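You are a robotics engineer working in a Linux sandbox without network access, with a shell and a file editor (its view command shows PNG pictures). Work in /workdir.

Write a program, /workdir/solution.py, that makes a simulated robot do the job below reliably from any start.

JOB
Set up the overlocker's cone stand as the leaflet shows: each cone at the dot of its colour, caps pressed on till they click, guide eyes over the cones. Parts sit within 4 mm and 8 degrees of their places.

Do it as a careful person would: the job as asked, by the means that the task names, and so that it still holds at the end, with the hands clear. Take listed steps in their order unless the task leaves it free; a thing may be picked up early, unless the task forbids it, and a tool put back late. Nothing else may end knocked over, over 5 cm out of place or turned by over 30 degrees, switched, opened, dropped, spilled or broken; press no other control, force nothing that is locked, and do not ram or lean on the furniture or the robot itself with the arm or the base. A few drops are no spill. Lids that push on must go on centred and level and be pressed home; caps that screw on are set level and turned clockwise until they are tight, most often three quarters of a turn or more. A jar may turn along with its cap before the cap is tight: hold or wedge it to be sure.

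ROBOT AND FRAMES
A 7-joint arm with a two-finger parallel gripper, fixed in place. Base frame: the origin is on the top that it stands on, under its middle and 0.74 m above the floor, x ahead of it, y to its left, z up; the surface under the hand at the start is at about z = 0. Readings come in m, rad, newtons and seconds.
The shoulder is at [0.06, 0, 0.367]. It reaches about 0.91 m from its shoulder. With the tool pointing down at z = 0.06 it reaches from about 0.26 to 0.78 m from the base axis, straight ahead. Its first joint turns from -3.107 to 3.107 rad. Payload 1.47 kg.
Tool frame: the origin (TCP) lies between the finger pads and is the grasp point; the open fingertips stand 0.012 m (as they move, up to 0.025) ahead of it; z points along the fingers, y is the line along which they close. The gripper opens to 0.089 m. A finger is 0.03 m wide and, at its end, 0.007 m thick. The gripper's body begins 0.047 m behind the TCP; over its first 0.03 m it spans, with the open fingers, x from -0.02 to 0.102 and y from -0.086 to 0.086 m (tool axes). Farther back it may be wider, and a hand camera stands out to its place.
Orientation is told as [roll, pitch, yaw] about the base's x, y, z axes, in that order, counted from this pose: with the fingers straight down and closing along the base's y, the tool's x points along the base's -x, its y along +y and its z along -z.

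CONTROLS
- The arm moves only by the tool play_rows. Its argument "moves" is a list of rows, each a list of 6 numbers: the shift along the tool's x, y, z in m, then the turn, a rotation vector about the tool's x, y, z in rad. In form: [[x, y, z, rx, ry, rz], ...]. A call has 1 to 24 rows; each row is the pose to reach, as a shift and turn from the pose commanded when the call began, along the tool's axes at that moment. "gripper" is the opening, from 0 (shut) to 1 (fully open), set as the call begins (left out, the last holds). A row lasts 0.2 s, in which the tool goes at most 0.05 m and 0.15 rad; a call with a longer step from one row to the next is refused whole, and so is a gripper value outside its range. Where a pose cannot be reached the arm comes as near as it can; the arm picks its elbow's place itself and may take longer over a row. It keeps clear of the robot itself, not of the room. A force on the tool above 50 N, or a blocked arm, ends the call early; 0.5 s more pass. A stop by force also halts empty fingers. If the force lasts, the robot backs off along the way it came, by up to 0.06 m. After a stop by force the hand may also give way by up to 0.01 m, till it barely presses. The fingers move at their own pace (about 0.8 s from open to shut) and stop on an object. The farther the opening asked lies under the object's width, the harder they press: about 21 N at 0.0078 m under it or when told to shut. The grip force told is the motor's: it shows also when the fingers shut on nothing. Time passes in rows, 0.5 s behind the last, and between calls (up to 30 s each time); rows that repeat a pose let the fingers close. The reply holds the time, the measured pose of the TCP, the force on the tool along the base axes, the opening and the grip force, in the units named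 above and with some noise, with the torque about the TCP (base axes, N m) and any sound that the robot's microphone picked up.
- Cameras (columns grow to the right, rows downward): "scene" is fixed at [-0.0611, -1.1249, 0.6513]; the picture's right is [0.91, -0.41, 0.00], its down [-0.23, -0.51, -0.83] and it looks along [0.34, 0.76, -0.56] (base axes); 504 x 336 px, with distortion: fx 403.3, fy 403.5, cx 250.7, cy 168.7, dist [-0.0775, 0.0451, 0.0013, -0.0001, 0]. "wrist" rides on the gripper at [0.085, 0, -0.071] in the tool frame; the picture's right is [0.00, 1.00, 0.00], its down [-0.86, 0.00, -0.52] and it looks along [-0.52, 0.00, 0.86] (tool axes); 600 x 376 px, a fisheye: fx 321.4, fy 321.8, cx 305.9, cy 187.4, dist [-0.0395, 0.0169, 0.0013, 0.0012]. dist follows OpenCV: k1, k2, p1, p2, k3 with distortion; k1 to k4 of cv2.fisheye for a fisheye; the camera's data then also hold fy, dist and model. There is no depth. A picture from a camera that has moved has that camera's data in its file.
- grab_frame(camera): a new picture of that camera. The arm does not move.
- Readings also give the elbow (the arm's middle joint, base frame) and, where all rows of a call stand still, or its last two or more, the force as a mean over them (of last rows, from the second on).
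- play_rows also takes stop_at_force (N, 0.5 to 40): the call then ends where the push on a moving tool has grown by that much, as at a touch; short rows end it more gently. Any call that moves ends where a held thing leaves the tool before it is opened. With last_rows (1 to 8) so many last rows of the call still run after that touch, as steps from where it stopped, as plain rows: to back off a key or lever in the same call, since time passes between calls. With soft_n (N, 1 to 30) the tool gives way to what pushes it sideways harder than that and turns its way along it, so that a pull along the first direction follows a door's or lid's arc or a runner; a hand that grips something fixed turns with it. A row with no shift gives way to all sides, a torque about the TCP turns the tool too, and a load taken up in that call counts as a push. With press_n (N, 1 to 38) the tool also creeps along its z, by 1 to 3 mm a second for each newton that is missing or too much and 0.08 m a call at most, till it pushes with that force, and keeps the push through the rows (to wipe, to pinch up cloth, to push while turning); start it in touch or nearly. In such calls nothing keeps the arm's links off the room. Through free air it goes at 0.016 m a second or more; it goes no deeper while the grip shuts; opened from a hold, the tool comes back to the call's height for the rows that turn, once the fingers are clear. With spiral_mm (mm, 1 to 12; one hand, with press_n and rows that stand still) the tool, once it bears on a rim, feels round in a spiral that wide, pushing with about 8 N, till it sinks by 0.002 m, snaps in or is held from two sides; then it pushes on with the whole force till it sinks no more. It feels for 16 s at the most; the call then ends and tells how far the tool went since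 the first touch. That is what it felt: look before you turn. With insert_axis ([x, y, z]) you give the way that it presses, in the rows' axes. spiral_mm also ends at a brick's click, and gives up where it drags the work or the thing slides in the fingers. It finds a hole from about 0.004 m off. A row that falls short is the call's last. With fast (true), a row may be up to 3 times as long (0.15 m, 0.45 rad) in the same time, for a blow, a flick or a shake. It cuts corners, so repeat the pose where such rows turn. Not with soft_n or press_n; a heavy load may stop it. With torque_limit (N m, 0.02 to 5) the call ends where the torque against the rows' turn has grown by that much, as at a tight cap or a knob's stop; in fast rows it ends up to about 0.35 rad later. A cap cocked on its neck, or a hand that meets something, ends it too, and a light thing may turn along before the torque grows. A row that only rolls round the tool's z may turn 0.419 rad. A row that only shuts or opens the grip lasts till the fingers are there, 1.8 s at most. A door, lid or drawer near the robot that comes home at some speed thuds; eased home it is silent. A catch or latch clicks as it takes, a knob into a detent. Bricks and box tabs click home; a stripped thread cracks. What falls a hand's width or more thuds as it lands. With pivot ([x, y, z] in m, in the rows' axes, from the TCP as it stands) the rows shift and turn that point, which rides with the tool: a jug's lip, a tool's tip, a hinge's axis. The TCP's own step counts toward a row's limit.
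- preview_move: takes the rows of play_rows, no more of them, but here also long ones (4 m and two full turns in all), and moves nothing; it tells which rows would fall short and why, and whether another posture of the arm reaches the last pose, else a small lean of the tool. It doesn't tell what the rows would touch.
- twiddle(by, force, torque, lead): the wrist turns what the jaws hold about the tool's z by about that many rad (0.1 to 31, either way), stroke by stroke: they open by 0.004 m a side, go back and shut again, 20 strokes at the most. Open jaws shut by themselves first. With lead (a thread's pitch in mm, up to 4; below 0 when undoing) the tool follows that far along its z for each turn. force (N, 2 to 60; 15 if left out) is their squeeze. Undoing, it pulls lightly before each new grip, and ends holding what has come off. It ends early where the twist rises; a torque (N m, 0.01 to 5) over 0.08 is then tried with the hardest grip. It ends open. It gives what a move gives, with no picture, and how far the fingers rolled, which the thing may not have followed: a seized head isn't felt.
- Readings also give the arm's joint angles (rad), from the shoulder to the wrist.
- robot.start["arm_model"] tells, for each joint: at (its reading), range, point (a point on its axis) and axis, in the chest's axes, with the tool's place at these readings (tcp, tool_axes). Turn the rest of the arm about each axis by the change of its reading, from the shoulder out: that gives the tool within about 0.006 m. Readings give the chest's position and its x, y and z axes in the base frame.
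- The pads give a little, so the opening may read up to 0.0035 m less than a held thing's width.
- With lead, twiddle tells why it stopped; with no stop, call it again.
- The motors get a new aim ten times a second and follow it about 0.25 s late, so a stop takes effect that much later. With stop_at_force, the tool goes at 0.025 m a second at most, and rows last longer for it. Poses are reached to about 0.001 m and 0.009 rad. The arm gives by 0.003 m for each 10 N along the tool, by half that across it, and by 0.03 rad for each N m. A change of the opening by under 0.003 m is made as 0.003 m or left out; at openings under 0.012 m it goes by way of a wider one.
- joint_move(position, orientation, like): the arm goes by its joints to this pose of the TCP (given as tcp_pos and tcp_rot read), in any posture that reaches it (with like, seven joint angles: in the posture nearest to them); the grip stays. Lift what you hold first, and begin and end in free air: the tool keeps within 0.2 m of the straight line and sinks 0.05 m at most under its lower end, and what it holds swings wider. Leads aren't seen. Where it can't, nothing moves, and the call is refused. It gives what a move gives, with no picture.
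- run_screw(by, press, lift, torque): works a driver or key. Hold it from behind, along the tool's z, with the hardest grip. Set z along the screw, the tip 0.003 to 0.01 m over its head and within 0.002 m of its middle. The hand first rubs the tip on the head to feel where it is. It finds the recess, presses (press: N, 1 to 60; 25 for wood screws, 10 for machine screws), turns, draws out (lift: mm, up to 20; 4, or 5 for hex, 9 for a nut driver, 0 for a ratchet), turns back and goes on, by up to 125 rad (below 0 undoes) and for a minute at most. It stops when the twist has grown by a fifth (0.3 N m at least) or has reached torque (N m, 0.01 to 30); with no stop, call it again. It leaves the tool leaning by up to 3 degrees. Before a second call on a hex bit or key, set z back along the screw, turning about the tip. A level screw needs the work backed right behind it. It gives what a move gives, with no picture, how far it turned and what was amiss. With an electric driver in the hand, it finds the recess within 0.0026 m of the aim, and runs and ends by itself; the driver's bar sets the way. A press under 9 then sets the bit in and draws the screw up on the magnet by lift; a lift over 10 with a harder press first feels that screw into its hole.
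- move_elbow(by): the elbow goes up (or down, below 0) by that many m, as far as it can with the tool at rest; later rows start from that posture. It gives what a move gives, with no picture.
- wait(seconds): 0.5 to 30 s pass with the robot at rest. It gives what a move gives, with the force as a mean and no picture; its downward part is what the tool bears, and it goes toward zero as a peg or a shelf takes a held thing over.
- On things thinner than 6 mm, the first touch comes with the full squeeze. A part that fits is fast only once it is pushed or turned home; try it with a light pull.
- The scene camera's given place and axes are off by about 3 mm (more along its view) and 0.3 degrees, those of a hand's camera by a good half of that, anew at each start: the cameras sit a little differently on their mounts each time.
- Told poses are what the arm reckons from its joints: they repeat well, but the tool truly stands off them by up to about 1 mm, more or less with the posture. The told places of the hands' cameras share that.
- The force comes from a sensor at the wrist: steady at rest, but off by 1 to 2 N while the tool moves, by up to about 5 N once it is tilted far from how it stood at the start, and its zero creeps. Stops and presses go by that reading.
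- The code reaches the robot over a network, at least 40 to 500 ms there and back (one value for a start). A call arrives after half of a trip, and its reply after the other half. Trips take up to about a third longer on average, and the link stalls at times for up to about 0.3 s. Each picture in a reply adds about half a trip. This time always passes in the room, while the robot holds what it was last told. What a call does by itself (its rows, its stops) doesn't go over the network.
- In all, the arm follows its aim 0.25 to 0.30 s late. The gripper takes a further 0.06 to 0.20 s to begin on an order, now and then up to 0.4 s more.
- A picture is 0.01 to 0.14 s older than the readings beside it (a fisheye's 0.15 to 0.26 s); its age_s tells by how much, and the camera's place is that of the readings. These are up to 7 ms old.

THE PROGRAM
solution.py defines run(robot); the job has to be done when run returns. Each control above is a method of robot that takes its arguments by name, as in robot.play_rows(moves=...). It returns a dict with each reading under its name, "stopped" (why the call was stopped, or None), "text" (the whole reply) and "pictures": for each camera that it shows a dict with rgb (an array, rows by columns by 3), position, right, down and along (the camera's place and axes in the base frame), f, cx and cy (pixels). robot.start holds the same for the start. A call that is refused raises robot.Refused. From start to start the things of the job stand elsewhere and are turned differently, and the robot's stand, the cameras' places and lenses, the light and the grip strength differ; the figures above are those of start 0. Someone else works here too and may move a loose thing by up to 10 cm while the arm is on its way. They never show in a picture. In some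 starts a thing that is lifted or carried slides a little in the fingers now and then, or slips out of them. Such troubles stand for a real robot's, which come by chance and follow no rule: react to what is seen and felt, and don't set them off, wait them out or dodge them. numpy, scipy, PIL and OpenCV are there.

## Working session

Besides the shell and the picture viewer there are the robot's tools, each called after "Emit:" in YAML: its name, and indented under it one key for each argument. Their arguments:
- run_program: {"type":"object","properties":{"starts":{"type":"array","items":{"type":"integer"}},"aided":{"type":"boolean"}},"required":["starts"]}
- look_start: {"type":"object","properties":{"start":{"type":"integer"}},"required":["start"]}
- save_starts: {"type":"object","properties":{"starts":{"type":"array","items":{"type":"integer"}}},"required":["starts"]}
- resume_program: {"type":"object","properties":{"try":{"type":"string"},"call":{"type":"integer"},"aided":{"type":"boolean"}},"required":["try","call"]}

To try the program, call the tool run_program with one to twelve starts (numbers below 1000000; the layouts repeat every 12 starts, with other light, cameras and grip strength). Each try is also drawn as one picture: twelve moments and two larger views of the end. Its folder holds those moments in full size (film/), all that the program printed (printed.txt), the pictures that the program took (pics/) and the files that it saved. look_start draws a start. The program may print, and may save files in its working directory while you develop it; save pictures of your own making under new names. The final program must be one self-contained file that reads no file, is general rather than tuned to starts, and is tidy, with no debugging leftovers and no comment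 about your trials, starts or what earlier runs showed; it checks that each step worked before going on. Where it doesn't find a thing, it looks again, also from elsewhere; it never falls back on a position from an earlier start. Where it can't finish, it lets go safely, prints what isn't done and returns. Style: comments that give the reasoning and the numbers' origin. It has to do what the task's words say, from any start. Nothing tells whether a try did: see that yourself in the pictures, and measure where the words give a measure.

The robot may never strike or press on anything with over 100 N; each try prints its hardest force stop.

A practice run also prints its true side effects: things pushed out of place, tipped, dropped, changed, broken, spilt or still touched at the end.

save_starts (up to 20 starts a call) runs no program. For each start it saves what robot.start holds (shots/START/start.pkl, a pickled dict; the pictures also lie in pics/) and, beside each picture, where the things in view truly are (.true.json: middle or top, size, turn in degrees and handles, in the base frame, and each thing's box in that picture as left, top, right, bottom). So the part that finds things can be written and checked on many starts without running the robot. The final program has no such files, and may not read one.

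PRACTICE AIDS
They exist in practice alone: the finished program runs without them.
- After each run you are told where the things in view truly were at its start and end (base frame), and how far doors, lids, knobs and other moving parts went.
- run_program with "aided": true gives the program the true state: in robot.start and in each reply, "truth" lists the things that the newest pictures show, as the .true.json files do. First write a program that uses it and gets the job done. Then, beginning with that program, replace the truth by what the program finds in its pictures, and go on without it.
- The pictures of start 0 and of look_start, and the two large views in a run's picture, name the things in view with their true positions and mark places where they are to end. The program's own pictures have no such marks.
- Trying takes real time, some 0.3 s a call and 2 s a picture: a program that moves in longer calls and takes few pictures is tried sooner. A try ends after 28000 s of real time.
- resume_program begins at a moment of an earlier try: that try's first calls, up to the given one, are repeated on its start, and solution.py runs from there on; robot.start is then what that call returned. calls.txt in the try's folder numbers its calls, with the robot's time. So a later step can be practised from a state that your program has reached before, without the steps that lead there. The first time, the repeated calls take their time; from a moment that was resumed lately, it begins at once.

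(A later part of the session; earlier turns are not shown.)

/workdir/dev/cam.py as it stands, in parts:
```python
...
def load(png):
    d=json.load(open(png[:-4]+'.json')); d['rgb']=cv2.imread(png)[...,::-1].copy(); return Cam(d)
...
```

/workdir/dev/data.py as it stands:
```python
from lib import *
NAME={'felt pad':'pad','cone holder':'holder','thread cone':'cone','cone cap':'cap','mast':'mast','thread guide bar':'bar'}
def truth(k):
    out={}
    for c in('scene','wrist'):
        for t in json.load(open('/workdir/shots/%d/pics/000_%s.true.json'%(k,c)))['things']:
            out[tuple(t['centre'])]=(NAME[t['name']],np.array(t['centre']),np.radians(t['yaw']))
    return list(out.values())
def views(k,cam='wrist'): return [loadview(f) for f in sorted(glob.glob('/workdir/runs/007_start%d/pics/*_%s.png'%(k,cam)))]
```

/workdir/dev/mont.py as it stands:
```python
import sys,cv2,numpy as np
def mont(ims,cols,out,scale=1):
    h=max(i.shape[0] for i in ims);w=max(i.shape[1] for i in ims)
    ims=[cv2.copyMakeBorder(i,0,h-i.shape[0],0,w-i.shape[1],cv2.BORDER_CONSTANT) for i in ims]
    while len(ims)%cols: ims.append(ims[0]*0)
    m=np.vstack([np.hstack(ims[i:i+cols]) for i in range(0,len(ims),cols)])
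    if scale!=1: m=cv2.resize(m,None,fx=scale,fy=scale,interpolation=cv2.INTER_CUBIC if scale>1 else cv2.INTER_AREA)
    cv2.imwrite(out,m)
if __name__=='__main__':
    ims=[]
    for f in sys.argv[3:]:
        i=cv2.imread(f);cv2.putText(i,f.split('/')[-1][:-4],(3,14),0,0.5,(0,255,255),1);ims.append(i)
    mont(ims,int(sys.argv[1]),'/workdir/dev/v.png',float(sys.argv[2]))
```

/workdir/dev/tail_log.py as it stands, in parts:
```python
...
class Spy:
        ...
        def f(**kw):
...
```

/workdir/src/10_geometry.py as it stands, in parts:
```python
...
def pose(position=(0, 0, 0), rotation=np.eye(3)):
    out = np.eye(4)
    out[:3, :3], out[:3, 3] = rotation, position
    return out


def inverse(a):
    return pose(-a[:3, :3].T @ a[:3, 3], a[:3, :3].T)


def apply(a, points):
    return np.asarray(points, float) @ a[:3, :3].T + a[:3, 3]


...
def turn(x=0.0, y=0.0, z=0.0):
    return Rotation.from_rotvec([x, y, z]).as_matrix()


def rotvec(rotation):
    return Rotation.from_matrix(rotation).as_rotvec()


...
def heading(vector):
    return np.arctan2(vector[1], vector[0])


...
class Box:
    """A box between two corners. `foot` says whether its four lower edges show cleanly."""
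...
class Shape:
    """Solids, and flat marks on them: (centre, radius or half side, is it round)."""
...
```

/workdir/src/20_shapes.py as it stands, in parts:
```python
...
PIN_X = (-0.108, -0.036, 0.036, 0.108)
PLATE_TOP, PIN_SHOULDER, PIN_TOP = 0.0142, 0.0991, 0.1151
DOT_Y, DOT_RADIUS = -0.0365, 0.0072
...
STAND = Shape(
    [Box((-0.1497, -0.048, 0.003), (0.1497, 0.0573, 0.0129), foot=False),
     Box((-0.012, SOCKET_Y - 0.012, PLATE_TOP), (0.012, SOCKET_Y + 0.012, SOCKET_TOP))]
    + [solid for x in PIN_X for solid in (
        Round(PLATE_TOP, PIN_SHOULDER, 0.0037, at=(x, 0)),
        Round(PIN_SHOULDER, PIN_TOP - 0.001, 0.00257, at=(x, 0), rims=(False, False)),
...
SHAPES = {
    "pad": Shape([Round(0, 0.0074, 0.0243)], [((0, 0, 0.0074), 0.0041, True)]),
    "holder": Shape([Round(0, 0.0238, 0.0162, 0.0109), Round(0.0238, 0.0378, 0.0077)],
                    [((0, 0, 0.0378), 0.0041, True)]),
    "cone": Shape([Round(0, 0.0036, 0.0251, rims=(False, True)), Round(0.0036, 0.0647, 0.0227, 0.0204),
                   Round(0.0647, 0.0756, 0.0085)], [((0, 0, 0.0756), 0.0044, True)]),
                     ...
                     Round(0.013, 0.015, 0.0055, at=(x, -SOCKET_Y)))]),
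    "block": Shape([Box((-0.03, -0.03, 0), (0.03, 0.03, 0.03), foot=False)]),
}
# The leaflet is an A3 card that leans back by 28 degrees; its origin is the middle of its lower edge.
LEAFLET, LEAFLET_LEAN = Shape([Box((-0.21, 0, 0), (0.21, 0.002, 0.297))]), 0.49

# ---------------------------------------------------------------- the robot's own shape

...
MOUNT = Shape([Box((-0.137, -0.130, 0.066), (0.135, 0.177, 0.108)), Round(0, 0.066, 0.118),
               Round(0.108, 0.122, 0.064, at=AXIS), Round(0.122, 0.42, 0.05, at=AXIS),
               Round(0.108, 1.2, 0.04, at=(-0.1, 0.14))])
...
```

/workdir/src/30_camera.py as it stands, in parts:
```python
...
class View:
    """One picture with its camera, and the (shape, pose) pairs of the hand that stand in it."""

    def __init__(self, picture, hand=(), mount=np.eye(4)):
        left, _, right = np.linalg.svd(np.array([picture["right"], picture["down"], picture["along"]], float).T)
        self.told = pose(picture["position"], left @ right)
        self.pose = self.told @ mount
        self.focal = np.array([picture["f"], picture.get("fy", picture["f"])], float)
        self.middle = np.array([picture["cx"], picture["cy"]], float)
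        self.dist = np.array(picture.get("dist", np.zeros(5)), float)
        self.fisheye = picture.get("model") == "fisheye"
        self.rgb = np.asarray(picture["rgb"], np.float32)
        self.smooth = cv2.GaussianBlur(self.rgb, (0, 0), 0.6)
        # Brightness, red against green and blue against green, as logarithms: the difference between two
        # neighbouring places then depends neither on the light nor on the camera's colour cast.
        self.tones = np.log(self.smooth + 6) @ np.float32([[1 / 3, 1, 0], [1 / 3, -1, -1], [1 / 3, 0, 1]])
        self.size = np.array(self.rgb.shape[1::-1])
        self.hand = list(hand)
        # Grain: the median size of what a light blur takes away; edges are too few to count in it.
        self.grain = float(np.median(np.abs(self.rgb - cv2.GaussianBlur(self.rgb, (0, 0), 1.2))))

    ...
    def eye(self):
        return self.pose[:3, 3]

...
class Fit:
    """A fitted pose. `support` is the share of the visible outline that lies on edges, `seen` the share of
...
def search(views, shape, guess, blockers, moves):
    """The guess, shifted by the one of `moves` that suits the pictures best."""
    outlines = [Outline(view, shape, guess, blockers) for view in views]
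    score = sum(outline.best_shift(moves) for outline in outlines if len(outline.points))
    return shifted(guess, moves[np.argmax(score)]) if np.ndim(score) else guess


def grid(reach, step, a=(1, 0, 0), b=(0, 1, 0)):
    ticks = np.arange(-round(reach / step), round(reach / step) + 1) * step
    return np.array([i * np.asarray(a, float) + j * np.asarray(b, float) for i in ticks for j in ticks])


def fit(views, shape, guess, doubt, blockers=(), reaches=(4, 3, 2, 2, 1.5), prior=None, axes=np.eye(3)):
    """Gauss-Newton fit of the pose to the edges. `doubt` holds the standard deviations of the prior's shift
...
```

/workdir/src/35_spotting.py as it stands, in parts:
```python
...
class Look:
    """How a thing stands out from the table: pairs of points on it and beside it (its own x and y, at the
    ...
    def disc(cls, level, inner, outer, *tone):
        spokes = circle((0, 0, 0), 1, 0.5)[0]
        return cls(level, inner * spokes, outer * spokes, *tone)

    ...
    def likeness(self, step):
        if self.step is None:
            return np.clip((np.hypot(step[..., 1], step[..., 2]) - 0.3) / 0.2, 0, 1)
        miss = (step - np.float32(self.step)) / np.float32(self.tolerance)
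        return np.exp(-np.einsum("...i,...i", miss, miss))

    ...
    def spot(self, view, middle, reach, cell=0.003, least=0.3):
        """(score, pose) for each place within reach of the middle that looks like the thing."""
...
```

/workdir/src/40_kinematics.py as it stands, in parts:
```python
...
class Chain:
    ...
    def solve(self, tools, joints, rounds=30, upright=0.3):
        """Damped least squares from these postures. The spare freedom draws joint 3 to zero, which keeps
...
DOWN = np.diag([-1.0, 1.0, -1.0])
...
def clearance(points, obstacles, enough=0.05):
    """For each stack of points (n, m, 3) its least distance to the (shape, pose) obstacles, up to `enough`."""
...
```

```bash
cd /workdir && python3 - <<'EOF'
p='src/20_shapes.py'; s=open(p).read()
old=s[s.index("# The leaflet is an A3"):s.index("# ---------------------------------------------------------------- the robot's own shape")]
new='''# The leaflet is an A3 card that leans back by 30 degrees; its origin is the middle of its lower edge. Its
# place is found to about 8 mm, so the hand keeps clear of a slab that much larger.
LEAFLET_LEAN = 0.52
LEAFLET = Shape([Box((-0.21, 0, 0), (0.21, 0.001, 0.297))], unseen=[Box((-0.218, -0.006, 0), (0.218, 0.04, 0.305))])

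'''
s=s.replace(old,new); open(p,'w').write(s)
EOF
cat > src/60_bench.py <<'EOF'
# ---------------------------------------------------------------- what stands where

# Standard deviations of shift and turn for a thing that stands flat on the table: a round one, any other.
STANDS_ROUND = (0.01, 0.01, 1e-5, 1e-5, 1e-5, 1e-5)
STANDS_FLAT = (0.01, 0.01, 1e-5, 1e-5, 1e-5, 0.1)
ROUND = ("pad", "holder", "cone", "cap")
COUNT = {"block": 1, "bar": 1, "cone": 4, "pad": 4, "holder": 4, "cap": 4}


class Part:
    def __init__(self, kind, where, hue=0.0):
        self.kind, self.shape, self.pose, self.hue = kind, SHAPES[kind], where, hue

    @property
    def middle(self):
        return apply(self.pose, self.shape.centre)


class Bench:
    """The stand, the leaflet and the parts, as far as the pictures have shown them."""

    def __init__(self):
        self.stand = self.leaflet = None
        self.hues, self.loose, self.mounted = [], [], []

    def things(self, without=None):
        """(shape, pose) of all that is known to be there."""
        fixed = [(MOUNT, np.eye(4)), (STAND, self.stand), (LEAFLET, self.leaflet)]
        return ([thing for thing in fixed if thing[1] is not None]
                + [(part.shape, part.pose) for part in self.loose + self.mounted if part is not without])

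    def all(self, kind):
        return [part for part in self.loose if part.kind == kind]

    def find_stand(self, views):
        """The plate shows as a pale slab; its pins, dots and socket tell which way round it stands."""
        found = sorted((hit for view in views for hit in LOOKS["stand"].spot(view, (0.3, 0), 0.8, 0.007, 0.4)),
                       key=lambda hit: -hit[0])
        fits = []
        for (_, where), flip in itertools.product(found[:3], (0, np.pi)):
            guess = where @ pose(rotation=turn(z=flip)) @ pose((0, -STAND.centre[1], 0))
            for view in views:
                fits.append(fit([view], STAND, search([view], STAND, guess, [], grid(0.014, 0.002)), STANDS_FLAT))
        best = max(fits, key=lambda one: one.support * one.seen, default=Fit(None))
        if best.support > 0.7:
            self.stand = best.pose

    def study_stand(self, views):
        """Sharpens the stand's place, reads the dots' hues and finds the leaflet behind it."""
        guess = search(views, STAND, self.stand, [], grid(0.012, 0.002))
        self.stand = fit(views, STAND, guess, STANDS_FLAT).pose
        dot = Look.disc(PLATE_TOP, 0.003, 0.011)
        self.hues = [hue_of(dot, views, self.stand @ pose((x, DOT_Y, 0)), []) for x in PIN_X]
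        fits = []
        for yaw in np.linspace(-0.24, 0.24, 13):
            guess = self.stand @ pose((0, 0.19, 0.005), turn(z=yaw) @ turn(x=-LEAFLET_LEAN))
            guess = search(views, LEAFLET, guess, [], grid(0.12, 0.004, self.stand[:3, 0], 0.7 * self.stand[:3, 1]))
            fits.append(fit(views, LEAFLET, guess, (0.02, 0.02, 0.003, 0.02, 1e-5, 0.1), axes=self.stand[:3, :3]))
        self.leaflet = max(fits, key=lambda one: one.support).pose

    def confirm(self, kind, guess, views, without=None, reach=0.008):
        """The part that stands upright within reach of the guess, if outline and colours both bear it out."""
        shape, look, blockers = SHAPES[kind], LOOKS[kind], self.things(without)
        views = [view for view in views if len(look.steps(view, guess, blockers)) >= 4
                 and np.linalg.norm(view.eye - guess[:3, 3]) < 0.65]
        if not views:
            return None
        guess = search(views, shape, guess, blockers, grid(reach, 0.001))
        found = fit(views, shape, guess, STANDS_ROUND if kind in ROUND else STANDS_FLAT, blockers)
        steps = np.vstack([look.steps(view, found.pose, blockers) for view in views])
        part = Part(kind, found.pose, hue_of(look, views, found.pose, blockers))
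        part.support, part.likeness = found.support, look.likeness(steps).mean() if len(steps) else 0
        return part

    def find_parts(self, kind, views, middle, reach):
        found = sorted((hit for view in views for hit in LOOKS[kind].spot(view, middle, reach, 0.005 if kind == "bar" else 0.003)),
                       key=lambda hit: -hit[0])
        tried, out = [], []
        for score, guess in found:
            centre = apply(guess, SHAPES[kind].centre)
            if any(np.linalg.norm(centre - other) < 0.01 for other in tried) or clearance(centre[None, None], self.things())[0] < 0.008:
                continue
            tried.append(centre)
            part = self.confirm(kind, guess, views)
            if part:
                part.score = score
                out.append(part)
                if part.support > 0.65 and part.likeness > 0.35:
                    self.loose.append(part)
        return out


def hue_of(look, views, where, blockers):
    steps = np.vstack([look.steps(view, where, blockers) for view in views])
    return heading(np.median(steps, 0)[1:]) if len(steps) else np.nan


EOF
cat > dev/t_parts.py <<'EOF'
from data import *
import sys
for k in map(int,sys.argv[1:]):
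    V=views(k); S=views(k,'scene')[0]; t=time.time(); b=Bench(); T=truth(k)
    b.find_stand([S,V[0]]); t1=time.time()-t; b.study_stand(V[2:]); t2=time.time()-t
    print('== start',k,b.stand[:2,3],np.degrees(b.hues).round(),'leaf',(inverse(b.stand)@b.leaflet)[:2,3],round(t1,1),round(t2,1))
    for kind in COUNT:
        t=time.time(); out=b.find_parts(kind,V[2:],b.stand[:3,3],0.55); good=[];bad=[]
        for p in out:
            tt=[x for x in T if x[0]==(kind if kind!='block' else 'mast')]
            d=min([np.linalg.norm(x[1][:2]-p.pose[:2,3]) for x in tt]+[9])
            s='%.2f/%.2f/%.2f'%(p.score,p.support,p.likeness)
            if p in b.loose: good.append(s+'(%.1f)'%(d*1e3)+(' h%d'%np.degrees(p.hue) if kind=='cone' else ''))
            elif p.support>0.5 and p.likeness>0.2 or d<0.01: bad.append(s+'(%.0f)'%(d*1e3))
        print(' ',kind,'%.1fs'%(time.time()-t),len(out),'OK' if len(good)==COUNT[kind] else '!!!!',*good,'| rej',*bad)
EOF
cd dev && (python3 t_parts.py 0 1 2 3 4 5 > o1.txt & python3 t_parts.py 6 7 8 9 10 11 > o2.txt; wait; cat o1.txt o2.txt)
```

```text
== start 0 [ 0.3003 -0.3521] [ 115. -141.    5.  -78.] leaf [0.0717 0.2144] 1.9 4.6
  block 0.2s 1 OK 0.83/0.95/0.79(2.3) | rej
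  bar 2.9s 6 !!!! 0.82/0.96/0.83(22.0) 0.34/0.75/0.42(721.6) | rej
  cone 0.5s 8 OK 0.95/0.87/0.88(2.0) h-78 0.90/0.90/0.82(2.3) h0 0.83/0.86/0.81(3.0) h-132 0.81/0.86/0.78(2.9) h120 | rej
  pad 0.5s 7 OK 0.92/0.87/0.89(1.7) 0.92/0.82/0.92(2.9) 0.91/0.85/0.91(2.2) 0.90/0.91/0.92(2.9) | rej
  holder 1.2s 22 OK 0.77/0.84/0.69(2.8) 0.77/0.81/0.72(2.0) 0.74/0.86/0.78(1.9) 0.74/0.80/0.76(2.2) | rej
  cap 0.9s 13 !!!! 0.75/0.90/0.76(199.0) 0.60/0.87/0.47(84.9) | rej 0.53/0.93/0.17(2) 0.52/0.91/0.28(2) 0.42/0.91/0.28(2)
== start 1 [0.4614 0.0341] [ 114. -139.    5.  -79.] leaf [-0.07    0.1761] 1.8 4.2
  block 0.2s 1 !!!! | rej 0.86/0.30/0.84(1)
  bar 2.7s 5 OK 0.68/0.91/0.71(22.7) | rej
  cone 0.8s 14 OK 0.93/0.84/0.83(3.1) h-77 0.91/0.79/0.94(3.6) h-132 0.87/0.93/0.83(3.6) h1 0.85/0.77/0.79(3.6) h119 | rej 0.90/0.53/0.83(8)
  pad 0.5s 7 OK 0.92/0.85/0.90(3.0) 0.91/0.74/0.91(3.8) 0.89/0.87/0.92(3.4) 0.88/0.71/0.89(3.4) | rej
  holder 1.4s 28 OK 0.87/0.76/0.74(3.4) 0.79/0.83/0.75(2.1) 0.75/0.78/0.69(2.2) 0.74/0.67/0.69(2.5) | rej
  cap 1.0s 18 OK 0.78/0.88/0.75(86.9) 0.77/0.93/0.79(2.4) 0.74/0.87/0.70(256.2) 0.69/0.89/0.58(2.7) | rej
== start 2 [ 0.5303 -0.107 ] [ 116. -139.    2.  -79.] leaf [-0.0375  0.1617] 1.6 4.1
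  block 0.2s 1 !!!! | rej 0.82/0.38/0.75(5)
  bar 3.1s 10 !!!! | rej 0.32/0.56/0.39(712) 0.31/0.61/0.23(625)
  cone 0.8s 14 !!!! 0.94/0.67/0.79(2.2) h-1 0.86/0.93/0.83(3.2) h-133 0.82/0.77/0.77(2.1) h119 | rej 0.93/0.64/0.86(1)
  pad 0.4s 6 !!!! 0.92/0.65/0.92(2.1) 0.91/0.69/0.91(3.7) 0.85/0.80/0.80(2.7) | rej 0.77/0.59/0.70(2)
  holder 1.5s 28 !!!! 0.70/0.89/0.63(2.3) 0.69/0.67/0.65(2.6) 0.68/0.75/0.64(0.8) | rej 0.77/0.64/0.76(4)
  cap 0.7s 11 OK 0.70/0.72/0.53(88.7) 0.69/0.65/0.61(3.7) 0.68/0.77/0.64(58.2) 0.63/0.88/0.53(2.7) | rej
== start 3 [ 0.2995 -0.348 ] [ 112. -137.    3.  -77.] leaf [0.0344 0.1839] 1.7 4.1
  block 0.2s 1 OK 0.85/0.84/0.76(2.5) | rej
  bar 3.2s 13 !!!! | rej 0.62/0.61/0.62(22) 0.30/0.53/0.38(595)
  cone 1.1s 10 OK 0.94/0.69/0.89(1.5) h-132 0.91/0.72/0.83(2.1) h-1 0.90/0.69/0.79(1.0) h-77 0.75/0.69/0.76(2.2) h119 | rej
  pad 0.4s 7 OK 0.92/0.76/0.90(2.2) 0.90/0.69/0.87(1.6) 0.89/0.77/0.89(2.0) 0.85/0.72/0.85(2.4) | rej
  holder 1.8s 29 !!!! 0.77/0.66/0.89(2.8) | rej 0.76/0.57/0.76(3) 0.74/0.55/0.77(3) 0.53/0.30/0.59(10) 0.53/0.61/0.52(2) 0.53/0.61/0.52(2)
  cap 0.8s 13 OK 0.79/0.75/0.81(196.9) 0.66/0.87/0.53(59.7) 0.56/0.75/0.40(2.7) 0.54/0.83/0.37(2.4) | rej
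== start 4 [ 0.3027 -0.3458] [ 117. -143.    7.  -79.] leaf [-0.0104  0.1795] 2.1 4.7
  block 0.2s 1 OK 0.82/0.87/0.73(5.1) | rej
  bar 3.4s 15 OK 0.32/0.74/0.36(584.6) | rej 0.72/0.62/0.71(24) 0.39/0.50/0.55(49) 0.32/0.72/0.33(601)
  cone 0.8s 12 !!!! 0.95/0.69/0.96(4.1) h-77 0.92/0.81/0.87(5.3) h-134 0.82/0.96/0.83(4.4) h120 | rej 0.94/0.57/0.70(5) 0.91/0.63/0.83(4) 0.85/0.63/0.71(5)
  pad 0.3s 4 !!!! 0.88/0.78/0.89(6.2) 0.84/0.87/0.88(5.1) | rej 0.88/0.60/0.87(5) 0.86/0.60/0.83(5)
  holder 1.4s 22 !!!! 0.70/0.67/0.54(5.4) 0.68/0.75/0.69(5.3) 0.67/0.76/0.67(5.4) | rej 0.48/0.65/0.45(7)
  cap 0.9s 15 !!!! 0.68/0.72/0.56(5.6) 0.67/0.90/0.63(108.1) 0.60/0.93/0.48(49.9) | rej 0.50/0.59/0.40(6)
== start 5 [0.4581 0.1075] [ 114. -138.    4.  -79.] leaf [0.0462 0.1861] 1.6 3.8
  block 0.3s 1 !!!! | rej 0.75/0.23/0.70(8)
  bar 3.0s 7 OK 0.72/0.93/0.68(18.6) | rej
  cone 1.2s 19 OK 0.92/0.88/0.86(0.6) h-78 0.90/0.88/0.84(0.3) h2 0.90/0.84/0.88(1.2) h-130 0.85/0.79/0.87(2.1) h117 | rej
  pad 0.4s 5 OK 0.92/0.85/0.80(1.5) 0.92/0.91/0.91(1.3) 0.91/0.80/0.93(2.6) 0.83/0.85/0.83(1.9) | rej
  holder 1.4s 20 OK 0.72/0.78/0.81(1.4) 0.71/0.84/0.58(1.5) 0.67/0.89/0.79(2.2) 0.64/0.74/0.59(1.9) | rej
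  cap 0.9s 13 OK 0.75/0.94/0.75(97.4) 0.75/0.94/0.81(1.8) 0.68/0.88/0.60(286.0) 0.67/0.85/0.58(2.3) | rej
== start 6 [ 0.5295 -0.1063] [ 113. -140.    3.  -79.] leaf [0.0685 0.1815] 1.8 4.2
  block 0.4s 1 OK 0.86/0.96/0.78(0.2) | rej
  bar 2.8s 5 !!!! 0.67/0.67/0.73(20.2) 0.37/0.67/0.44(637.2) | rej
  cone 0.6s 5 OK 0.96/0.83/0.88(0.3) h-78 0.92/0.75/0.87(0.2) h-131 0.89/0.77/0.83(0.7) h0 0.78/0.82/0.77(0.3) h118 | rej
  pad 0.5s 6 OK 0.90/0.82/0.80(0.7) 0.88/0.90/0.91(0.5) 0.85/0.73/0.84(1.5) 0.85/0.77/0.86(1.2) | rej
  holder 1.4s 23 OK 0.78/0.70/0.75(2.1) 0.76/0.66/0.78(1.6) 0.71/0.76/0.74(0.9) 0.67/0.78/0.61(0.8) | rej
  cap 1.2s 12 OK 0.77/0.87/0.77(206.1) 0.73/0.85/0.62(1.9) 0.69/0.84/0.70(91.8) 0.62/0.87/0.41(2.6) | rej
== start 7 [ 0.5312 -0.1071] [ 112. -141.    5.  -76.] leaf [0.0481 0.1538] 1.8 3.9
  block 0.2s 1 OK 0.85/0.94/0.78(2.5) | rej
  bar 2.8s 10 OK 0.75/0.85/0.75(20.2) | rej
  cone 1.2s 18 OK 0.95/0.82/0.83(1.0) h-78 0.95/0.77/0.85(1.3) h-131 0.92/0.80/0.87(1.2) h0 0.77/0.73/0.77(1.9) h119 | rej
  pad 0.5s 7 OK 0.91/0.83/0.89(0.7) 0.90/0.71/0.88(1.9) 0.87/0.82/0.82(2.2) 0.86/0.86/0.85(0.9) | rej
  holder 1.2s 20 OK 0.78/0.68/0.69(0.4) 0.74/0.65/0.64(1.7) 0.74/0.75/0.76(0.8) 0.70/0.71/0.66(1.3) | rej
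  cap 0.9s 14 OK 0.67/0.88/0.46(1.3) 0.66/0.81/0.62(87.0) 0.65/0.86/0.52(1.6) 0.63/0.95/0.50(152.0) | rej
== start 8 [ 0.5302 -0.105 ] [ 113. -138.    2.  -77.] leaf [0.0014 0.1745] 1.5 3.7
  block 0.2s 1 !!!! | rej 0.86/0.32/0.80(10)
  bar 3.5s 15 OK 0.32/0.69/0.40(631.9) | rej 0.81/0.51/0.83(21) 0.47/0.61/0.53(85) 0.44/0.58/0.48(92)
  cone 1.0s 14 OK 0.93/0.76/0.80(2.6) h-77 0.91/0.74/0.78(2.1) h0 0.88/0.66/0.77(2.8) h-131 0.77/0.69/0.76(2.0) h118 | rej
  pad 0.5s 7 !!!! 0.89/0.68/0.87(1.1) 0.88/0.70/0.89(1.6) 0.88/0.79/0.88(1.6) | rej 0.88/0.64/0.89(2)
  holder 1.2s 21 !!!! 0.69/0.68/0.66(1.0) | rej 0.80/0.60/0.80(1) 0.74/0.64/0.76(1) 0.70/0.60/0.65(1)
  cap 0.8s 16 OK 0.76/0.84/0.75(245.0) 0.74/0.82/0.61(1.2) 0.70/0.84/0.67(74.1) 0.66/0.78/0.48(1.7) | rej
== start 9 [ 0.4499 -0.1991] [ 115. -141.    5.  -78.] leaf [-0.0571  0.1544] 1.7 4.5
  block 0.2s 1 OK 0.67/0.84/0.56(1.0) | rej
  bar 3.1s 9 !!!! 0.70/0.89/0.71(19.1) 0.35/0.69/0.36(600.1) | rej 0.32/0.50/0.32(661)
  cone 0.7s 9 OK 0.97/0.88/0.84(1.0) h-77 0.91/0.79/0.84(0.1) h1 0.90/0.80/0.91(1.1) h-132 0.85/0.81/0.79(0.8) h120 | rej
  pad 0.4s 4 OK 0.93/0.93/0.91(1.0) 0.92/0.87/0.95(1.1) 0.92/0.78/0.95(1.6) 0.69/0.78/0.69(0.7) | rej
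  holder 1.2s 23 OK 0.79/0.74/0.81(1.2) 0.75/0.81/0.75(0.7) 0.74/0.71/0.76(1.0) 0.70/0.69/0.81(1.7) | rej
  cap 1.1s 17 OK 0.77/0.84/0.82(165.6) 0.76/0.84/0.70(275.5) 0.75/0.80/0.61(1.5) 0.73/0.82/0.64(1.0) | rej
== start 10 [0.459  0.1755] [ 113. -137.    5.  -77.] leaf [-0.0632  0.1393] 1.9 4.8
  block 0.2s 1 !!!! | rej 0.82/0.30/0.81(6)
  bar 2.9s 9 OK 0.69/0.97/0.67(20.9) | rej
  cone 1.4s 18 OK 0.97/0.94/0.86(2.7) h-77 0.94/0.87/0.93(1.8) h-132 0.90/0.88/0.85(2.1) h0 0.87/0.92/0.78(2.1) h116 | rej
  pad 0.4s 5 OK 0.93/0.86/0.96(1.3) 0.91/0.87/0.94(1.7) 0.90/0.86/0.92(2.4) 0.86/0.92/0.89(2.2) | rej
  holder 1.1s 17 OK 0.85/0.82/0.77(2.0) 0.73/0.95/0.72(1.9) 0.64/0.84/0.62(1.9) 0.62/0.93/0.44(1.5) | rej
  cap 1.1s 17 !!!! 0.74/0.90/0.74(163.3) 0.69/0.93/0.51(271.7) 0.60/0.94/0.41(2.5) | rej 0.54/0.90/0.29(2)
== start 11 [ 0.3014 -0.3485] [ 112. -141.    4.  -78.] leaf [0.0726 0.2102] 1.8 4.1
  block 0.2s 1 OK 0.81/0.96/0.73(3.8) | rej
  bar 2.7s 2 OK 0.70/0.94/0.65(23.2) | rej
  cone 1.3s 23 OK 0.94/0.85/0.89(3.0) h-78 0.91/0.89/0.83(2.3) h0 0.89/0.92/0.79(3.6) h-132 0.82/0.75/0.76(3.6) h119 | rej
  pad 0.4s 4 OK 0.86/0.81/0.85(4.2) 0.86/0.85/0.85(2.8) 0.85/0.85/0.83(3.3) 0.83/0.96/0.87(3.5) | rej
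  holder 1.3s 21 OK 0.73/0.87/0.63(3.6) 0.69/0.83/0.63(3.7) 0.66/0.76/0.59(3.8) 0.63/0.88/0.68(3.3) | rej
  cap 0.7s 7 !!!! 0.71/0.89/0.53(71.3) 0.69/0.89/0.60(85.7) 0.67/0.85/0.53(2.9) | rej 0.48/0.91/0.20(3)
```

```bash
cd /workdir && python3 - <<'EOF'
p='src/30_camera.py'; s=open(p).read()
s=s.replace("def __init__(self, picture, hand=(), mount=np.eye(4)):","def __init__(self, picture, hand=()):")
s=s.replace("        self.pose = self.told @ mount\n","        self.pose = self.told\n")
open(p,'w').write(s)
p='src/20_shapes.py'; s=open(p).read()
s=s.replace('''    "block": Shape([Box((-0.03, -0.03, 0), (0.03, 0.03, 0.03), foot=False)]),''','''    "block": Shape([Box((-0.03, -0.03, 0), (0.03, 0.03, 0.03), foot=False)]),''')
open(p,'w').write(s)
EOF
cat > src/60_bench.py <<'EOF'
# ---------------------------------------------------------------- what stands where

# Standard deviations of shift and turn: a round thing flat on the table, any other, and a thing left free.
STANDS_ROUND = (0.01, 0.01, 1e-5, 1e-5, 1e-5, 1e-5)
STANDS_FLAT = (0.01, 0.01, 1e-5, 1e-5, 1e-5, 0.1)
FREE = (0.01, 0.01, 0.01, 0.03, 0.03, 0.03)
ROUND = ("pad", "holder", "cone", "cap")
COUNT = {"block": 1, "bar": 1, "cone": 4, "pad": 4, "holder": 4, "cap": 4}


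class Part:
    def __init__(self, kind, where, hue=0.0, merit=1.0):
        self.kind, self.shape, self.pose, self.hue, self.merit = kind, SHAPES[kind], where, hue, merit

    @property
    def middle(self):
        return apply(self.pose, self.shape.centre)


def hue_of(look, views, where, blockers):
    steps = np.vstack([look.steps(view, where, blockers) for view in views])
    return heading(np.median(steps, 0)[1:]) if len(steps) else np.nan


class Bench:
    """The stand, the leaflet and the parts, as far as the pictures have shown them."""

    def __init__(self):
        self.stand = self.leaflet = None
        self.hues, self.loose, self.mounted = [], [], []
        self.mount, self.sightings = np.eye(4), []

    def things(self, without=None):
        """(shape, pose) of all that is known to be there."""
        fixed = [(MOUNT, np.eye(4)), (STAND, self.stand), (LEAFLET, self.leaflet)]
        return ([thing for thing in fixed if thing[1] is not None]
                + [(part.shape, part.pose) for part in self.loose + self.mounted if part is not without])

    def all(self, kind):
        return [part for part in self.loose if part.kind == kind]

    def find_stand(self, views):
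        """The plate shows as a pale slab; its pins, dots and socket tell which way round it stands."""
        found = sorted((hit for view in views for hit in LOOKS["stand"].spot(view, (0.3, 0), 0.8, 0.007, 0.4)),
                       key=lambda hit: -hit[0])
        fits = []
        for (_, where), flip in itertools.product(found[:3], (0, np.pi)):
            guess = where @ pose(rotation=turn(z=flip)) @ pose((0, -STAND.centre[1], 0))
            for view in views:
                fits.append(fit([view], STAND, search([view], STAND, guess, [], grid(0.014, 0.002)), STANDS_FLAT))
        best = max(fits, key=lambda one: one.support * one.seen, default=Fit(None))
        if best.support > 0.7:
            self.stand = best.pose

    def sight_stand(self, view, blockers=()):
        """Fits the stand in one picture of the hand's camera, and keeps a good fit for the calibration."""
        guess = self.stand if len(self.sightings) > 3 else search([view], STAND, self.stand, blockers, grid(0.012, 0.0015))
        found = fit([view], STAND, guess, FREE, blockers, reaches=(6, 4, 3, 2, 2, 1.5))
        if found.support > 0.75 and found.seen > 0.3:
            self.sightings.append((view.told, view.told @ inverse(view.pose) @ found.pose, found.spread))
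            self._calibrate()
        return found

    def _calibrate(self):
        """Least squares for the camera's true seat on the hand and the stand's place, from all sightings. The
        seat is told to about 2 mm and 0.004 rad; the arm's own reckoning errs by 0.5 mm and 0.001 rad."""
        doubts = np.r_[[0.002] * 3, [0.004] * 3, 0.02, 0.02, 0.0003, 0.0005, 0.0005, 0.05]
        normal, right = np.diag(doubts ** -2), np.zeros(12)
        for told, seen, spread in self.sightings:
            axes = told[:3, :3]
            lever = np.cross(axes.T, seen[:3, 3] - told[:3, 3]).T
            slope = np.c_[-np.block([[axes, lever], [0 * axes, axes]]), np.eye(6)]
            miss = np.r_[seen[:3, 3] - self.stand[:3, 3], rotvec(seen[:3, :3] @ self.stand[:3, :3].T)]
            weight = np.linalg.inv(spread + np.diag(np.repeat([0.0005, 0.001], 3) ** 2))
            normal, right = normal + slope.T @ weight @ slope, right + slope.T @ weight @ miss
        step = np.linalg.solve(normal, right)
        self.mount = pose(step[:3], turn(*step[3:6]))
        self.stand = pose(self.stand[:3, 3] + step[6:9] * [1, 1, 0], turn(z=step[11]) @ self.stand[:3, :3])

    def read_stand(self, views):
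        """Reads the dots' hues and finds the leaflet, which stands somewhere behind the stand."""
        dot = Look.disc(PLATE_TOP, 0.003, 0.011)
        self.hues = [hue_of(dot, views, self.stand @ pose((x, DOT_Y, 0)), []) for x in PIN_X]
        fits = []
        for yaw in np.linspace(-0.24, 0.24, 13):
            guess = self.stand @ pose((0, 0.19, 0.005), turn(z=yaw) @ turn(x=-LEAFLET_LEAN))
            guess = search(views, LEAFLET, guess, [], grid(0.12, 0.004, self.stand[:3, 0], 0.7 * self.stand[:3, 1]))
            fits.append(fit(views, LEAFLET, guess, (0.02, 0.02, 0.003, 0.02, 1e-5, 0.1), axes=self.stand[:3, :3]))
        self.leaflet = max(fits, key=lambda one: one.support).pose

    def confirm(self, kind, guess, views, without=None, reach=0.008, yaws=(0.0,)):
        """The part that stands upright within reach of the guess, if outline and colours both bear it out."""
        shape, look, blockers = SHAPES[kind], LOOKS[kind], self.things(without)
        views = [view for view in views if len(look.steps(view, guess, blockers)) >= 4
                 and np.linalg.norm(view.eye - guess[:3, 3]) < 0.65]
        if not views:
            return None
        guesses = [search(views, shape, guess @ pose(rotation=turn(z=yaw)), blockers, grid(reach, 0.001)) for yaw in yaws]
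        found = max((fit(views, shape, guess, STANDS_ROUND if kind in ROUND else STANDS_FLAT, blockers)
                     for guess in guesses), key=lambda one: one.support)
        steps = [look.steps(view, found.pose, blockers) for view in views]
        likeness = max((look.likeness(step).mean() for step in steps if len(step) >= 4), default=0)
        part = Part(kind, found.pose, hue_of(look, views, found.pose, blockers), found.support + likeness)
        part.support, part.likeness = found.support, likeness
        return part

    def find_parts(self, kind, views, middle, reach):
        found = sorted((hit for view in views for hit in LOOKS[kind].spot(view, middle, reach, 0.005 if kind == "bar" else 0.003)),
                       key=lambda hit: -hit[0])
        tried, out = [], []
        for score, guess in found:
            centre = apply(guess, SHAPES[kind].centre)
            if any(np.linalg.norm(centre - other) < 0.01 for other in tried) or clearance(centre[None, None], self.things())[0] < 0.008:
                continue
            tried.append(centre)
            part = self.confirm(kind, guess, views, yaws=np.radians(np.arange(0, 90, 10)) if kind == "block" else (0,))
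            if part:
                part.score = score
                out.append(part)
                if part.support > 0.65 and part.likeness > 0.35 and len(self.all(kind))<COUNT[kind]:
                    self.loose.append(part)
        return out


EOF
python3 - <<'EOF'
p='/workdir/dev/t_parts.py'; s=open(p).read()
s=s.replace("b.study_stand(V[2:]); t2","""fs=[b.sight_stand(v) for v in V]
    for v in V: v.pose=v.told@b.mount
    print([(round(float(f.support),2),round(f.seen,2)) for f in fs],b.mount[:3,3]*1e3,np.degrees(rotvec(b.mount[:3,:3])))
    b.read_stand(V[2:]); t2""")
open(p,'w').write(s)
EOF
cd dev && (python3 t_parts.py 0 1 2 3 4 5 > o1.txt & python3 t_parts.py 6 7 8 9 10 11 > o2.txt; wait; cat o1.txt o2.txt | grep -v -e '^  pad.*OK' -e '^  cone.*OK' | cut -c1-190)
```

```text
[(0.87, 1.0), (0.98, 0.55), (0.98, 0.23), (0.9, 0.96), (0.93, 0.83), (0.95, 0.95)] [0.3396 0.2373 0.9564] [-0.2753 -0.004  -0.0653]
== start 0 [ 0.2988 -0.3507] [ 115. -141.    5.  -78.] leaf [0.072  0.2133] 1.8 4.3
  block 0.4s 1 OK 0.83/0.94/0.84(0.7) | rej
  bar 2.7s 6 OK 0.82/0.97/0.88(20.1) | rej 0.33/0.75/0.42(718)
  holder 1.2s 23 OK 0.77/0.79/0.81(0.5) 0.77/0.83/0.77(0.7) 0.74/0.81/0.76(0.5) 0.73/0.85/0.89(0.1) | rej
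  cap 0.8s 13 !!!! 0.75/0.90/0.82(196.6) 0.61/0.87/0.47(82.4) | rej 0.53/0.91/0.27(0) 0.52/0.92/0.33(0)
[(0.94, 1.0), (0.92, 0.54), (0.94, 1.0), (0.94, 0.98), (0.96, 0.85), (0.98, 0.12)] [-0.3133  0.2678  2.1088] [-0.1821 -0.2092  0.1177]
== start 1 [0.4594 0.0356] [ 114. -139.    5.  -78.] leaf [-0.0679  0.1779] 1.7 4.0
  block 0.3s 1 OK 0.85/0.88/0.87(0.6) | rej
  bar 2.8s 7 OK 0.68/0.92/0.85(20.7) | rej 0.30/0.78/0.23(683)
  holder 1.4s 28 OK 0.86/0.78/0.89(1.3) 0.79/0.81/0.78(0.1) 0.75/0.77/0.76(0.7) 0.73/0.86/0.75(0.5) | rej 0.63/0.30/0.00(8)
  cap 0.9s 16 OK 0.79/0.91/0.77(84.7) 0.78/0.92/0.90(0.3) 0.74/0.85/0.70(252.7) 0.69/0.89/0.59(1.0) | rej
[(0.95, 0.65), (0.89, 0.65), (0.88, 0.3), (0.95, 0.96), (0.93, 0.74), (0.96, 0.93)] [ 0.3332 -0.4717  3.7252] [ 0.0439  0.1749 -0.3535]
== start 2 [ 0.5296 -0.1063] [ 115. -140.    4.  -80.] leaf [-0.0353  0.1594] 1.5 3.8
  block 0.4s 1 OK 0.82/0.93/0.79(1.0) | rej
  bar 2.6s 7 OK 0.71/0.96/0.78(20.2) | rej 0.30/0.61/0.25(612)
  holder 1.3s 25 OK 0.77/0.88/0.80(0.6) 0.70/0.89/0.63(0.7) 0.69/0.86/0.68(0.6) 0.66/0.83/0.73(0.7) | rej
  cap 0.8s 11 OK 0.69/0.88/0.64(90.3) 0.68/0.88/0.55(1.0) 0.68/0.90/0.74(58.6) 0.64/0.88/0.53(1.3) | rej
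[(0.92, 1.0), (0.92, 1.0), (0.99, 0.22), (0.9, 0.93), (0.92, 0.88), (0.92, 0.97)] [ 1.1417 -1.3903 -2.2331] [-0.0809  0.1979 -0.0334]
== start 3 [ 0.2992 -0.3508] [ 113. -140.    3.  -78.] leaf [0.0331 0.1819] 1.6 4.0
  block 0.4s 1 OK 0.84/0.94/0.82(0.5) | rej
  bar 2.8s 9 OK 0.62/0.88/0.65(20.6) | rej
  holder 1.3s 25 !!!! 0.77/0.68/0.89(0.7) 0.76/0.74/0.89(1.5) 0.75/0.77/0.91(1.4) | rej 0.53/0.64/0.55(1)
  cap 0.9s 14 OK 0.79/0.82/0.85(198.5) 0.65/0.84/0.54(60.3) 0.56/0.74/0.45(0.7) 0.54/0.91/0.47(1.0) | rej
[(0.94, 1.0), (0.93, 0.97), (0.98, 0.2), (0.93, 0.91), (0.95, 0.86), (0.53, 0.95)] [ 2.6125 -3.5029  0.5209] [-0.0571  0.0784 -0.1831]
== start 4 [ 0.3007 -0.3499] [ 117. -143.    7.  -79.] leaf [-0.011   0.1801] 1.9 4.3
  block 0.4s 1 OK 0.82/0.90/0.87(1.7) | rej
  bar 3.3s 14 OK 0.48/0.75/0.62(44.5) | rej 0.48/0.63/0.31(43)
  holder 1.2s 22 OK 0.69/0.89/0.66(1.8) 0.68/0.88/0.73(1.4) 0.67/0.92/0.74(1.5) 0.47/0.80/0.49(2.3) | rej
  cap 0.9s 16 OK 0.68/0.91/0.67(1.7) 0.67/0.90/0.63(103.9) 0.59/0.93/0.47(53.5) 0.49/0.92/0.35(1.4) | rej
[(0.97, 0.82), (0.97, 0.38), (0.95, 1.0), (0.94, 0.8), (0.96, 0.8), (1.0, 0.14)] [ 0.8968 -0.3781  1.2699] [ 0.0849 -0.0652 -0.1037]
== start 5 [0.459  0.1075] [ 115. -138.    3.  -79.] leaf [0.0461 0.1861] 1.6 4.1
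  block 0.3s 1 OK 0.75/0.97/0.73(1.1) | rej
  bar 2.7s 6 OK 0.73/0.94/0.76(19.4) | rej
  holder 1.3s 21 OK 0.72/0.84/0.81(0.8) 0.71/0.84/0.63(1.0) 0.68/0.89/0.78(1.0) 0.64/0.79/0.61(0.7) | rej
  cap 0.9s 13 OK 0.75/0.94/0.79(97.0) 0.75/0.94/0.81(1.6) 0.68/0.88/0.70(285.1) 0.67/0.87/0.64(1.6) | rej
[(0.92, 1.0), (0.92, 0.71), (0.9, 0.33), (0.93, 0.83), (0.93, 0.82), (0.92, 1.0)] [ 0.7098 -2.5465  1.4115] [-0.2062  0.084  -0.0843]
== start 6 [ 0.53  -0.108] [ 114. -140.    3.  -79.] leaf [0.0681 0.1816] 1.8 4.2
  block 0.4s 1 OK 0.86/0.96/0.82(0.9) | rej
  bar 2.7s 6 OK 0.68/0.92/0.75(19.4) | rej 0.35/0.67/0.46(634) 0.30/0.51/0.34(663)
  holder 1.2s 23 OK 0.77/0.74/0.85(1.0) 0.75/0.72/0.81(0.7) 0.71/0.81/0.82(1.2) 0.67/0.79/0.69(1.1) | rej
  cap 0.7s 11 OK 0.76/0.89/0.81(205.1) 0.73/0.90/0.65(1.2) 0.70/0.84/0.70(92.2) 0.62/0.93/0.48(1.8) | rej
[(0.88, 1.0), (0.89, 1.0), (0.92, 0.35), (0.9, 0.88), (0.94, 0.75), (0.92, 1.0)] [0.1943 0.1336 2.7423] [-0.1524  0.0177  0.1173]
== start 7 [ 0.5297 -0.1075] [ 114. -141.    4.  -77.] leaf [0.0484 0.1544] 1.6 3.6
  block 0.4s 1 OK 0.86/0.94/0.82(0.3) | rej
  bar 2.6s 10 OK 0.75/0.86/0.81(19.2) | rej
  holder 1.1s 20 OK 0.78/0.68/0.81(0.7) 0.74/0.72/0.80(1.7) 0.74/0.77/0.71(0.5) 0.70/0.75/0.72(0.8) | rej
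  cap 0.8s 11 OK 0.66/0.89/0.52(1.1) 0.65/0.82/0.62(87.7) 0.65/0.87/0.54(1.5) 0.63/0.95/0.50(152.4) | rej
[(0.9, 0.66), (0.91, 0.56), (0.95, 0.32), (0.93, 0.91), (0.94, 0.8), (0.91, 0.97)] [ 0.3869 -0.3248  5.2819] [-0.0744  0.0353  0.0449]
== start 8 [ 0.5297 -0.106 ] [ 113. -140.    2.  -78.] leaf [0.0011 0.1748] 1.6 3.6
  block 0.4s 1 OK 0.86/0.94/0.86(1.6) | rej
  bar 3.4s 15 OK 0.31/0.65/0.41(626.3) | rej 0.80/0.61/0.90(21) 0.54/0.54/0.63(47) 0.51/0.57/0.73(45) 0.44/0.50/0.47(95)
  holder 1.1s 21 OK 0.79/0.72/0.85(0.8) 0.74/0.79/0.87(1.2) 0.71/0.79/0.77(1.2) 0.69/0.76/0.73(0.8) | rej
  cap 0.8s 16 OK 0.76/0.89/0.79(241.8) 0.72/0.87/0.64(0.2) 0.69/0.84/0.67(73.4) 0.68/0.87/0.58(0.5) | rej
[(0.93, 1.0), (0.9, 0.64), (0.91, 1.0), (0.92, 0.72), (0.93, 0.93), (0.99, 0.21)] [-0.7264 -0.0234  2.1049] [ 0.1122  0.1237 -0.0361]
== start 9 [ 0.4503 -0.1993] [ 115. -141.    4.  -78.] leaf [-0.0575  0.1544] 1.7 4.0
  block 0.3s 1 OK 0.66/0.83/0.56(1.0) | rej
  bar 2.9s 11 OK 0.70/0.91/0.73(20.3) | rej 0.35/0.51/0.31(604) 0.34/0.59/0.34(640)
  holder 1.1s 22 OK 0.77/0.82/0.85(0.4) 0.75/0.85/0.75(0.8) 0.73/0.81/0.91(0.3) 0.71/0.78/0.84(0.4) | rej
  cap 1.1s 18 OK 0.77/0.84/0.82(165.8) 0.76/0.88/0.79(275.3) 0.74/0.85/0.63(0.9) 0.74/0.87/0.62(0.6) | rej
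[(0.98, 0.93), (0.96, 1.0), (0.96, 1.0), (0.9, 0.71), (0.96, 0.96), (0.99, 0.27)] [-1.5399 -1.0672 -0.304 ] [-0.037  -0.0095 -0.0179]
== start 10 [0.4593 0.1774] [ 113. -137.    6.  -77.] leaf [-0.063  0.14 ] 1.8 4.1
  block 0.3s 1 OK 0.82/0.88/0.73(0.6) | rej
  bar 2.8s 9 OK 0.69/0.96/0.78(20.2) | rej
  holder 1.1s 18 OK 0.85/0.82/0.92(0.5) 0.65/0.95/0.74(0.3) 0.64/0.83/0.65(0.5) 0.62/0.91/0.44(0.6) | rej 0.73/0.40/0.77(8)
  cap 1.0s 17 OK 0.74/0.90/0.74(161.9) 0.69/0.91/0.51(270.2) 0.61/0.94/0.51(0.8) 0.54/0.89/0.41(0.8) | rej
[(0.9, 0.75), (0.94, 1.0), (0.97, 0.25), (0.93, 0.96), (0.97, 0.97), (0.97, 0.94)] [ 1.2281  0.973  -0.2655] [-0.0478  0.1529 -0.1308]
== start 11 [ 0.2997 -0.3498] [ 112. -140.    5.  -78.] leaf [0.0709 0.2068] 1.7 4.2
  block 0.4s 1 OK 0.82/0.97/0.82(1.7) | rej
  bar 2.5s 2 OK 0.71/0.96/0.74(20.5) | rej
  holder 1.2s 20 OK 0.72/0.86/0.72(0.7) 0.69/0.91/0.80(1.2) 0.66/0.84/0.79(1.6) 0.62/0.88/0.68(0.8) | rej
  cap 0.6s 7 !!!! 0.71/0.91/0.63(68.1) 0.70/0.90/0.84(83.0) 0.67/0.91/0.55(0.8) | rej 0.48/0.95/0.27(0)
```

```bash
cd /workdir && python3 - <<'EOF'
import pickle,numpy as np,sys
sys.path.insert(0,'dev')
from lib import *
for k in range(12):
    s=pickle.load(open(f'shots/{k}/start.pkl','rb'))
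    tool=pose(s["tcp_pos"], Rotation.from_euler("xyz", s["tcp_rot"]).as_matrix() @ DOWN)
    c=inverse(tool)@View(s['pictures']['wrist']).told
    print(k,c[:3,3],c[:3,2],s['width'],s['pictures']['wrist']['f'],s['chest position'])
ims=[]
import glob
print(sorted(glob.glob('runs/006_start0/pics/*.png')))
EOF
python3 dev/mont.py 4 0.6 runs/006_start0/pics/*_wrist.png
```

```text
0 [ 0.0848 -0.0006 -0.0723] [-0.5164 -0.0011  0.8564] 0.0888 321.4 [0.0001, -0.0002, 0.367]
1 [ 0.0847 -0.0001 -0.072 ] [-0.5187 -0.0003  0.855 ] 0.0888 321.4 [0.0, 0.0001, 0.3669]
2 [ 0.0856 -0.     -0.072 ] [-0.5189 -0.0008  0.8548] 0.0887 321.4 [0.0, 0.0001, 0.367]
3 [ 0.0856 -0.     -0.0721] [-0.5179  0.0003  0.8555] 0.0888 321.4 [0.0001, 0.0001, 0.3668]
4 [ 0.0845  0.     -0.0727] [-0.5178  0.0005  0.8555] 0.0889 321.4 [-0.0, -0.0001, 0.367]
5 [ 0.0854  0.0007 -0.0725] [-0.5172 -0.0002  0.8559] 0.0888 321.4 [0.0001, 0.0002, 0.367]
6 [ 0.0858 -0.     -0.0717] [-0.5181 -0.0032  0.8553] 0.0888 321.4 [0.0002, 0.0001, 0.3671]
7 [ 0.0856  0.0003 -0.0721] [-0.5169 -0.0018  0.8561] 0.0889 321.4 [-0.0001, -0.0001, 0.367]
8 [ 0.0852  0.0007 -0.0722] [-0.5172  0.0005  0.8559] 0.0887 321.4 [0.0, -0.0, 0.367]
9 [ 0.085  -0.0007 -0.0724] [-0.5179  0.0012  0.8554] 0.0889 321.4 [0.0, 0.0, 0.367]
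10 [ 0.0849  0.0006 -0.072 ] [-0.5167 -0.0006  0.8561] 0.0889 321.4 [-0.0002, -0.0, 0.3669]
11 [ 0.0854 -0.0005 -0.072 ] [-0.5182  0.0029  0.8553] 0.0888 321.4 [0.0001, 0.0, 0.3671]
['runs/006_start0/pics/000_scene.png', 'runs/006_start0/pics/000_wrist.png', 'runs/006_start0/pics/006_wrist.png', 'runs/006_start0/pics/011_wrist.png', 'runs/006_start0/pics/016_wrist.png', 'runs/006_start0/pics/021_wrist.png', 'runs/006_start0/pics/026_wrist.png', 'runs/006_start0/pics/031_wrist.png', 'runs/006_start0/pics/036_wrist.png', 'runs/006_start0/pics/041_wrist.png', 'runs/006_start0/pics/046_wrist.png', 'runs/006_start0/pics/051_wrist.png', 'runs/006_start0/pics/059_wrist.png', 'runs/006_start0/pics/064_wrist.png', 'runs/006_start0/pics/069_wrist.png', 'runs/006_start0/pics/076_wrist.png', 'runs/006_start0/pics/081_wrist.png', 'runs/006_start0/pics/089_wrist.png', 'runs/006_start0/pics/094_wrist.png', 'runs/006_start0/pics/098_wrist.png', 'runs/006_start0/pics/103_wrist.png', 'runs/006_start0/pics/105_wrist.png', 'runs/006_start0/pics/107_wrist.png', 'runs/006_start0/pics/110_wrist.png']
```

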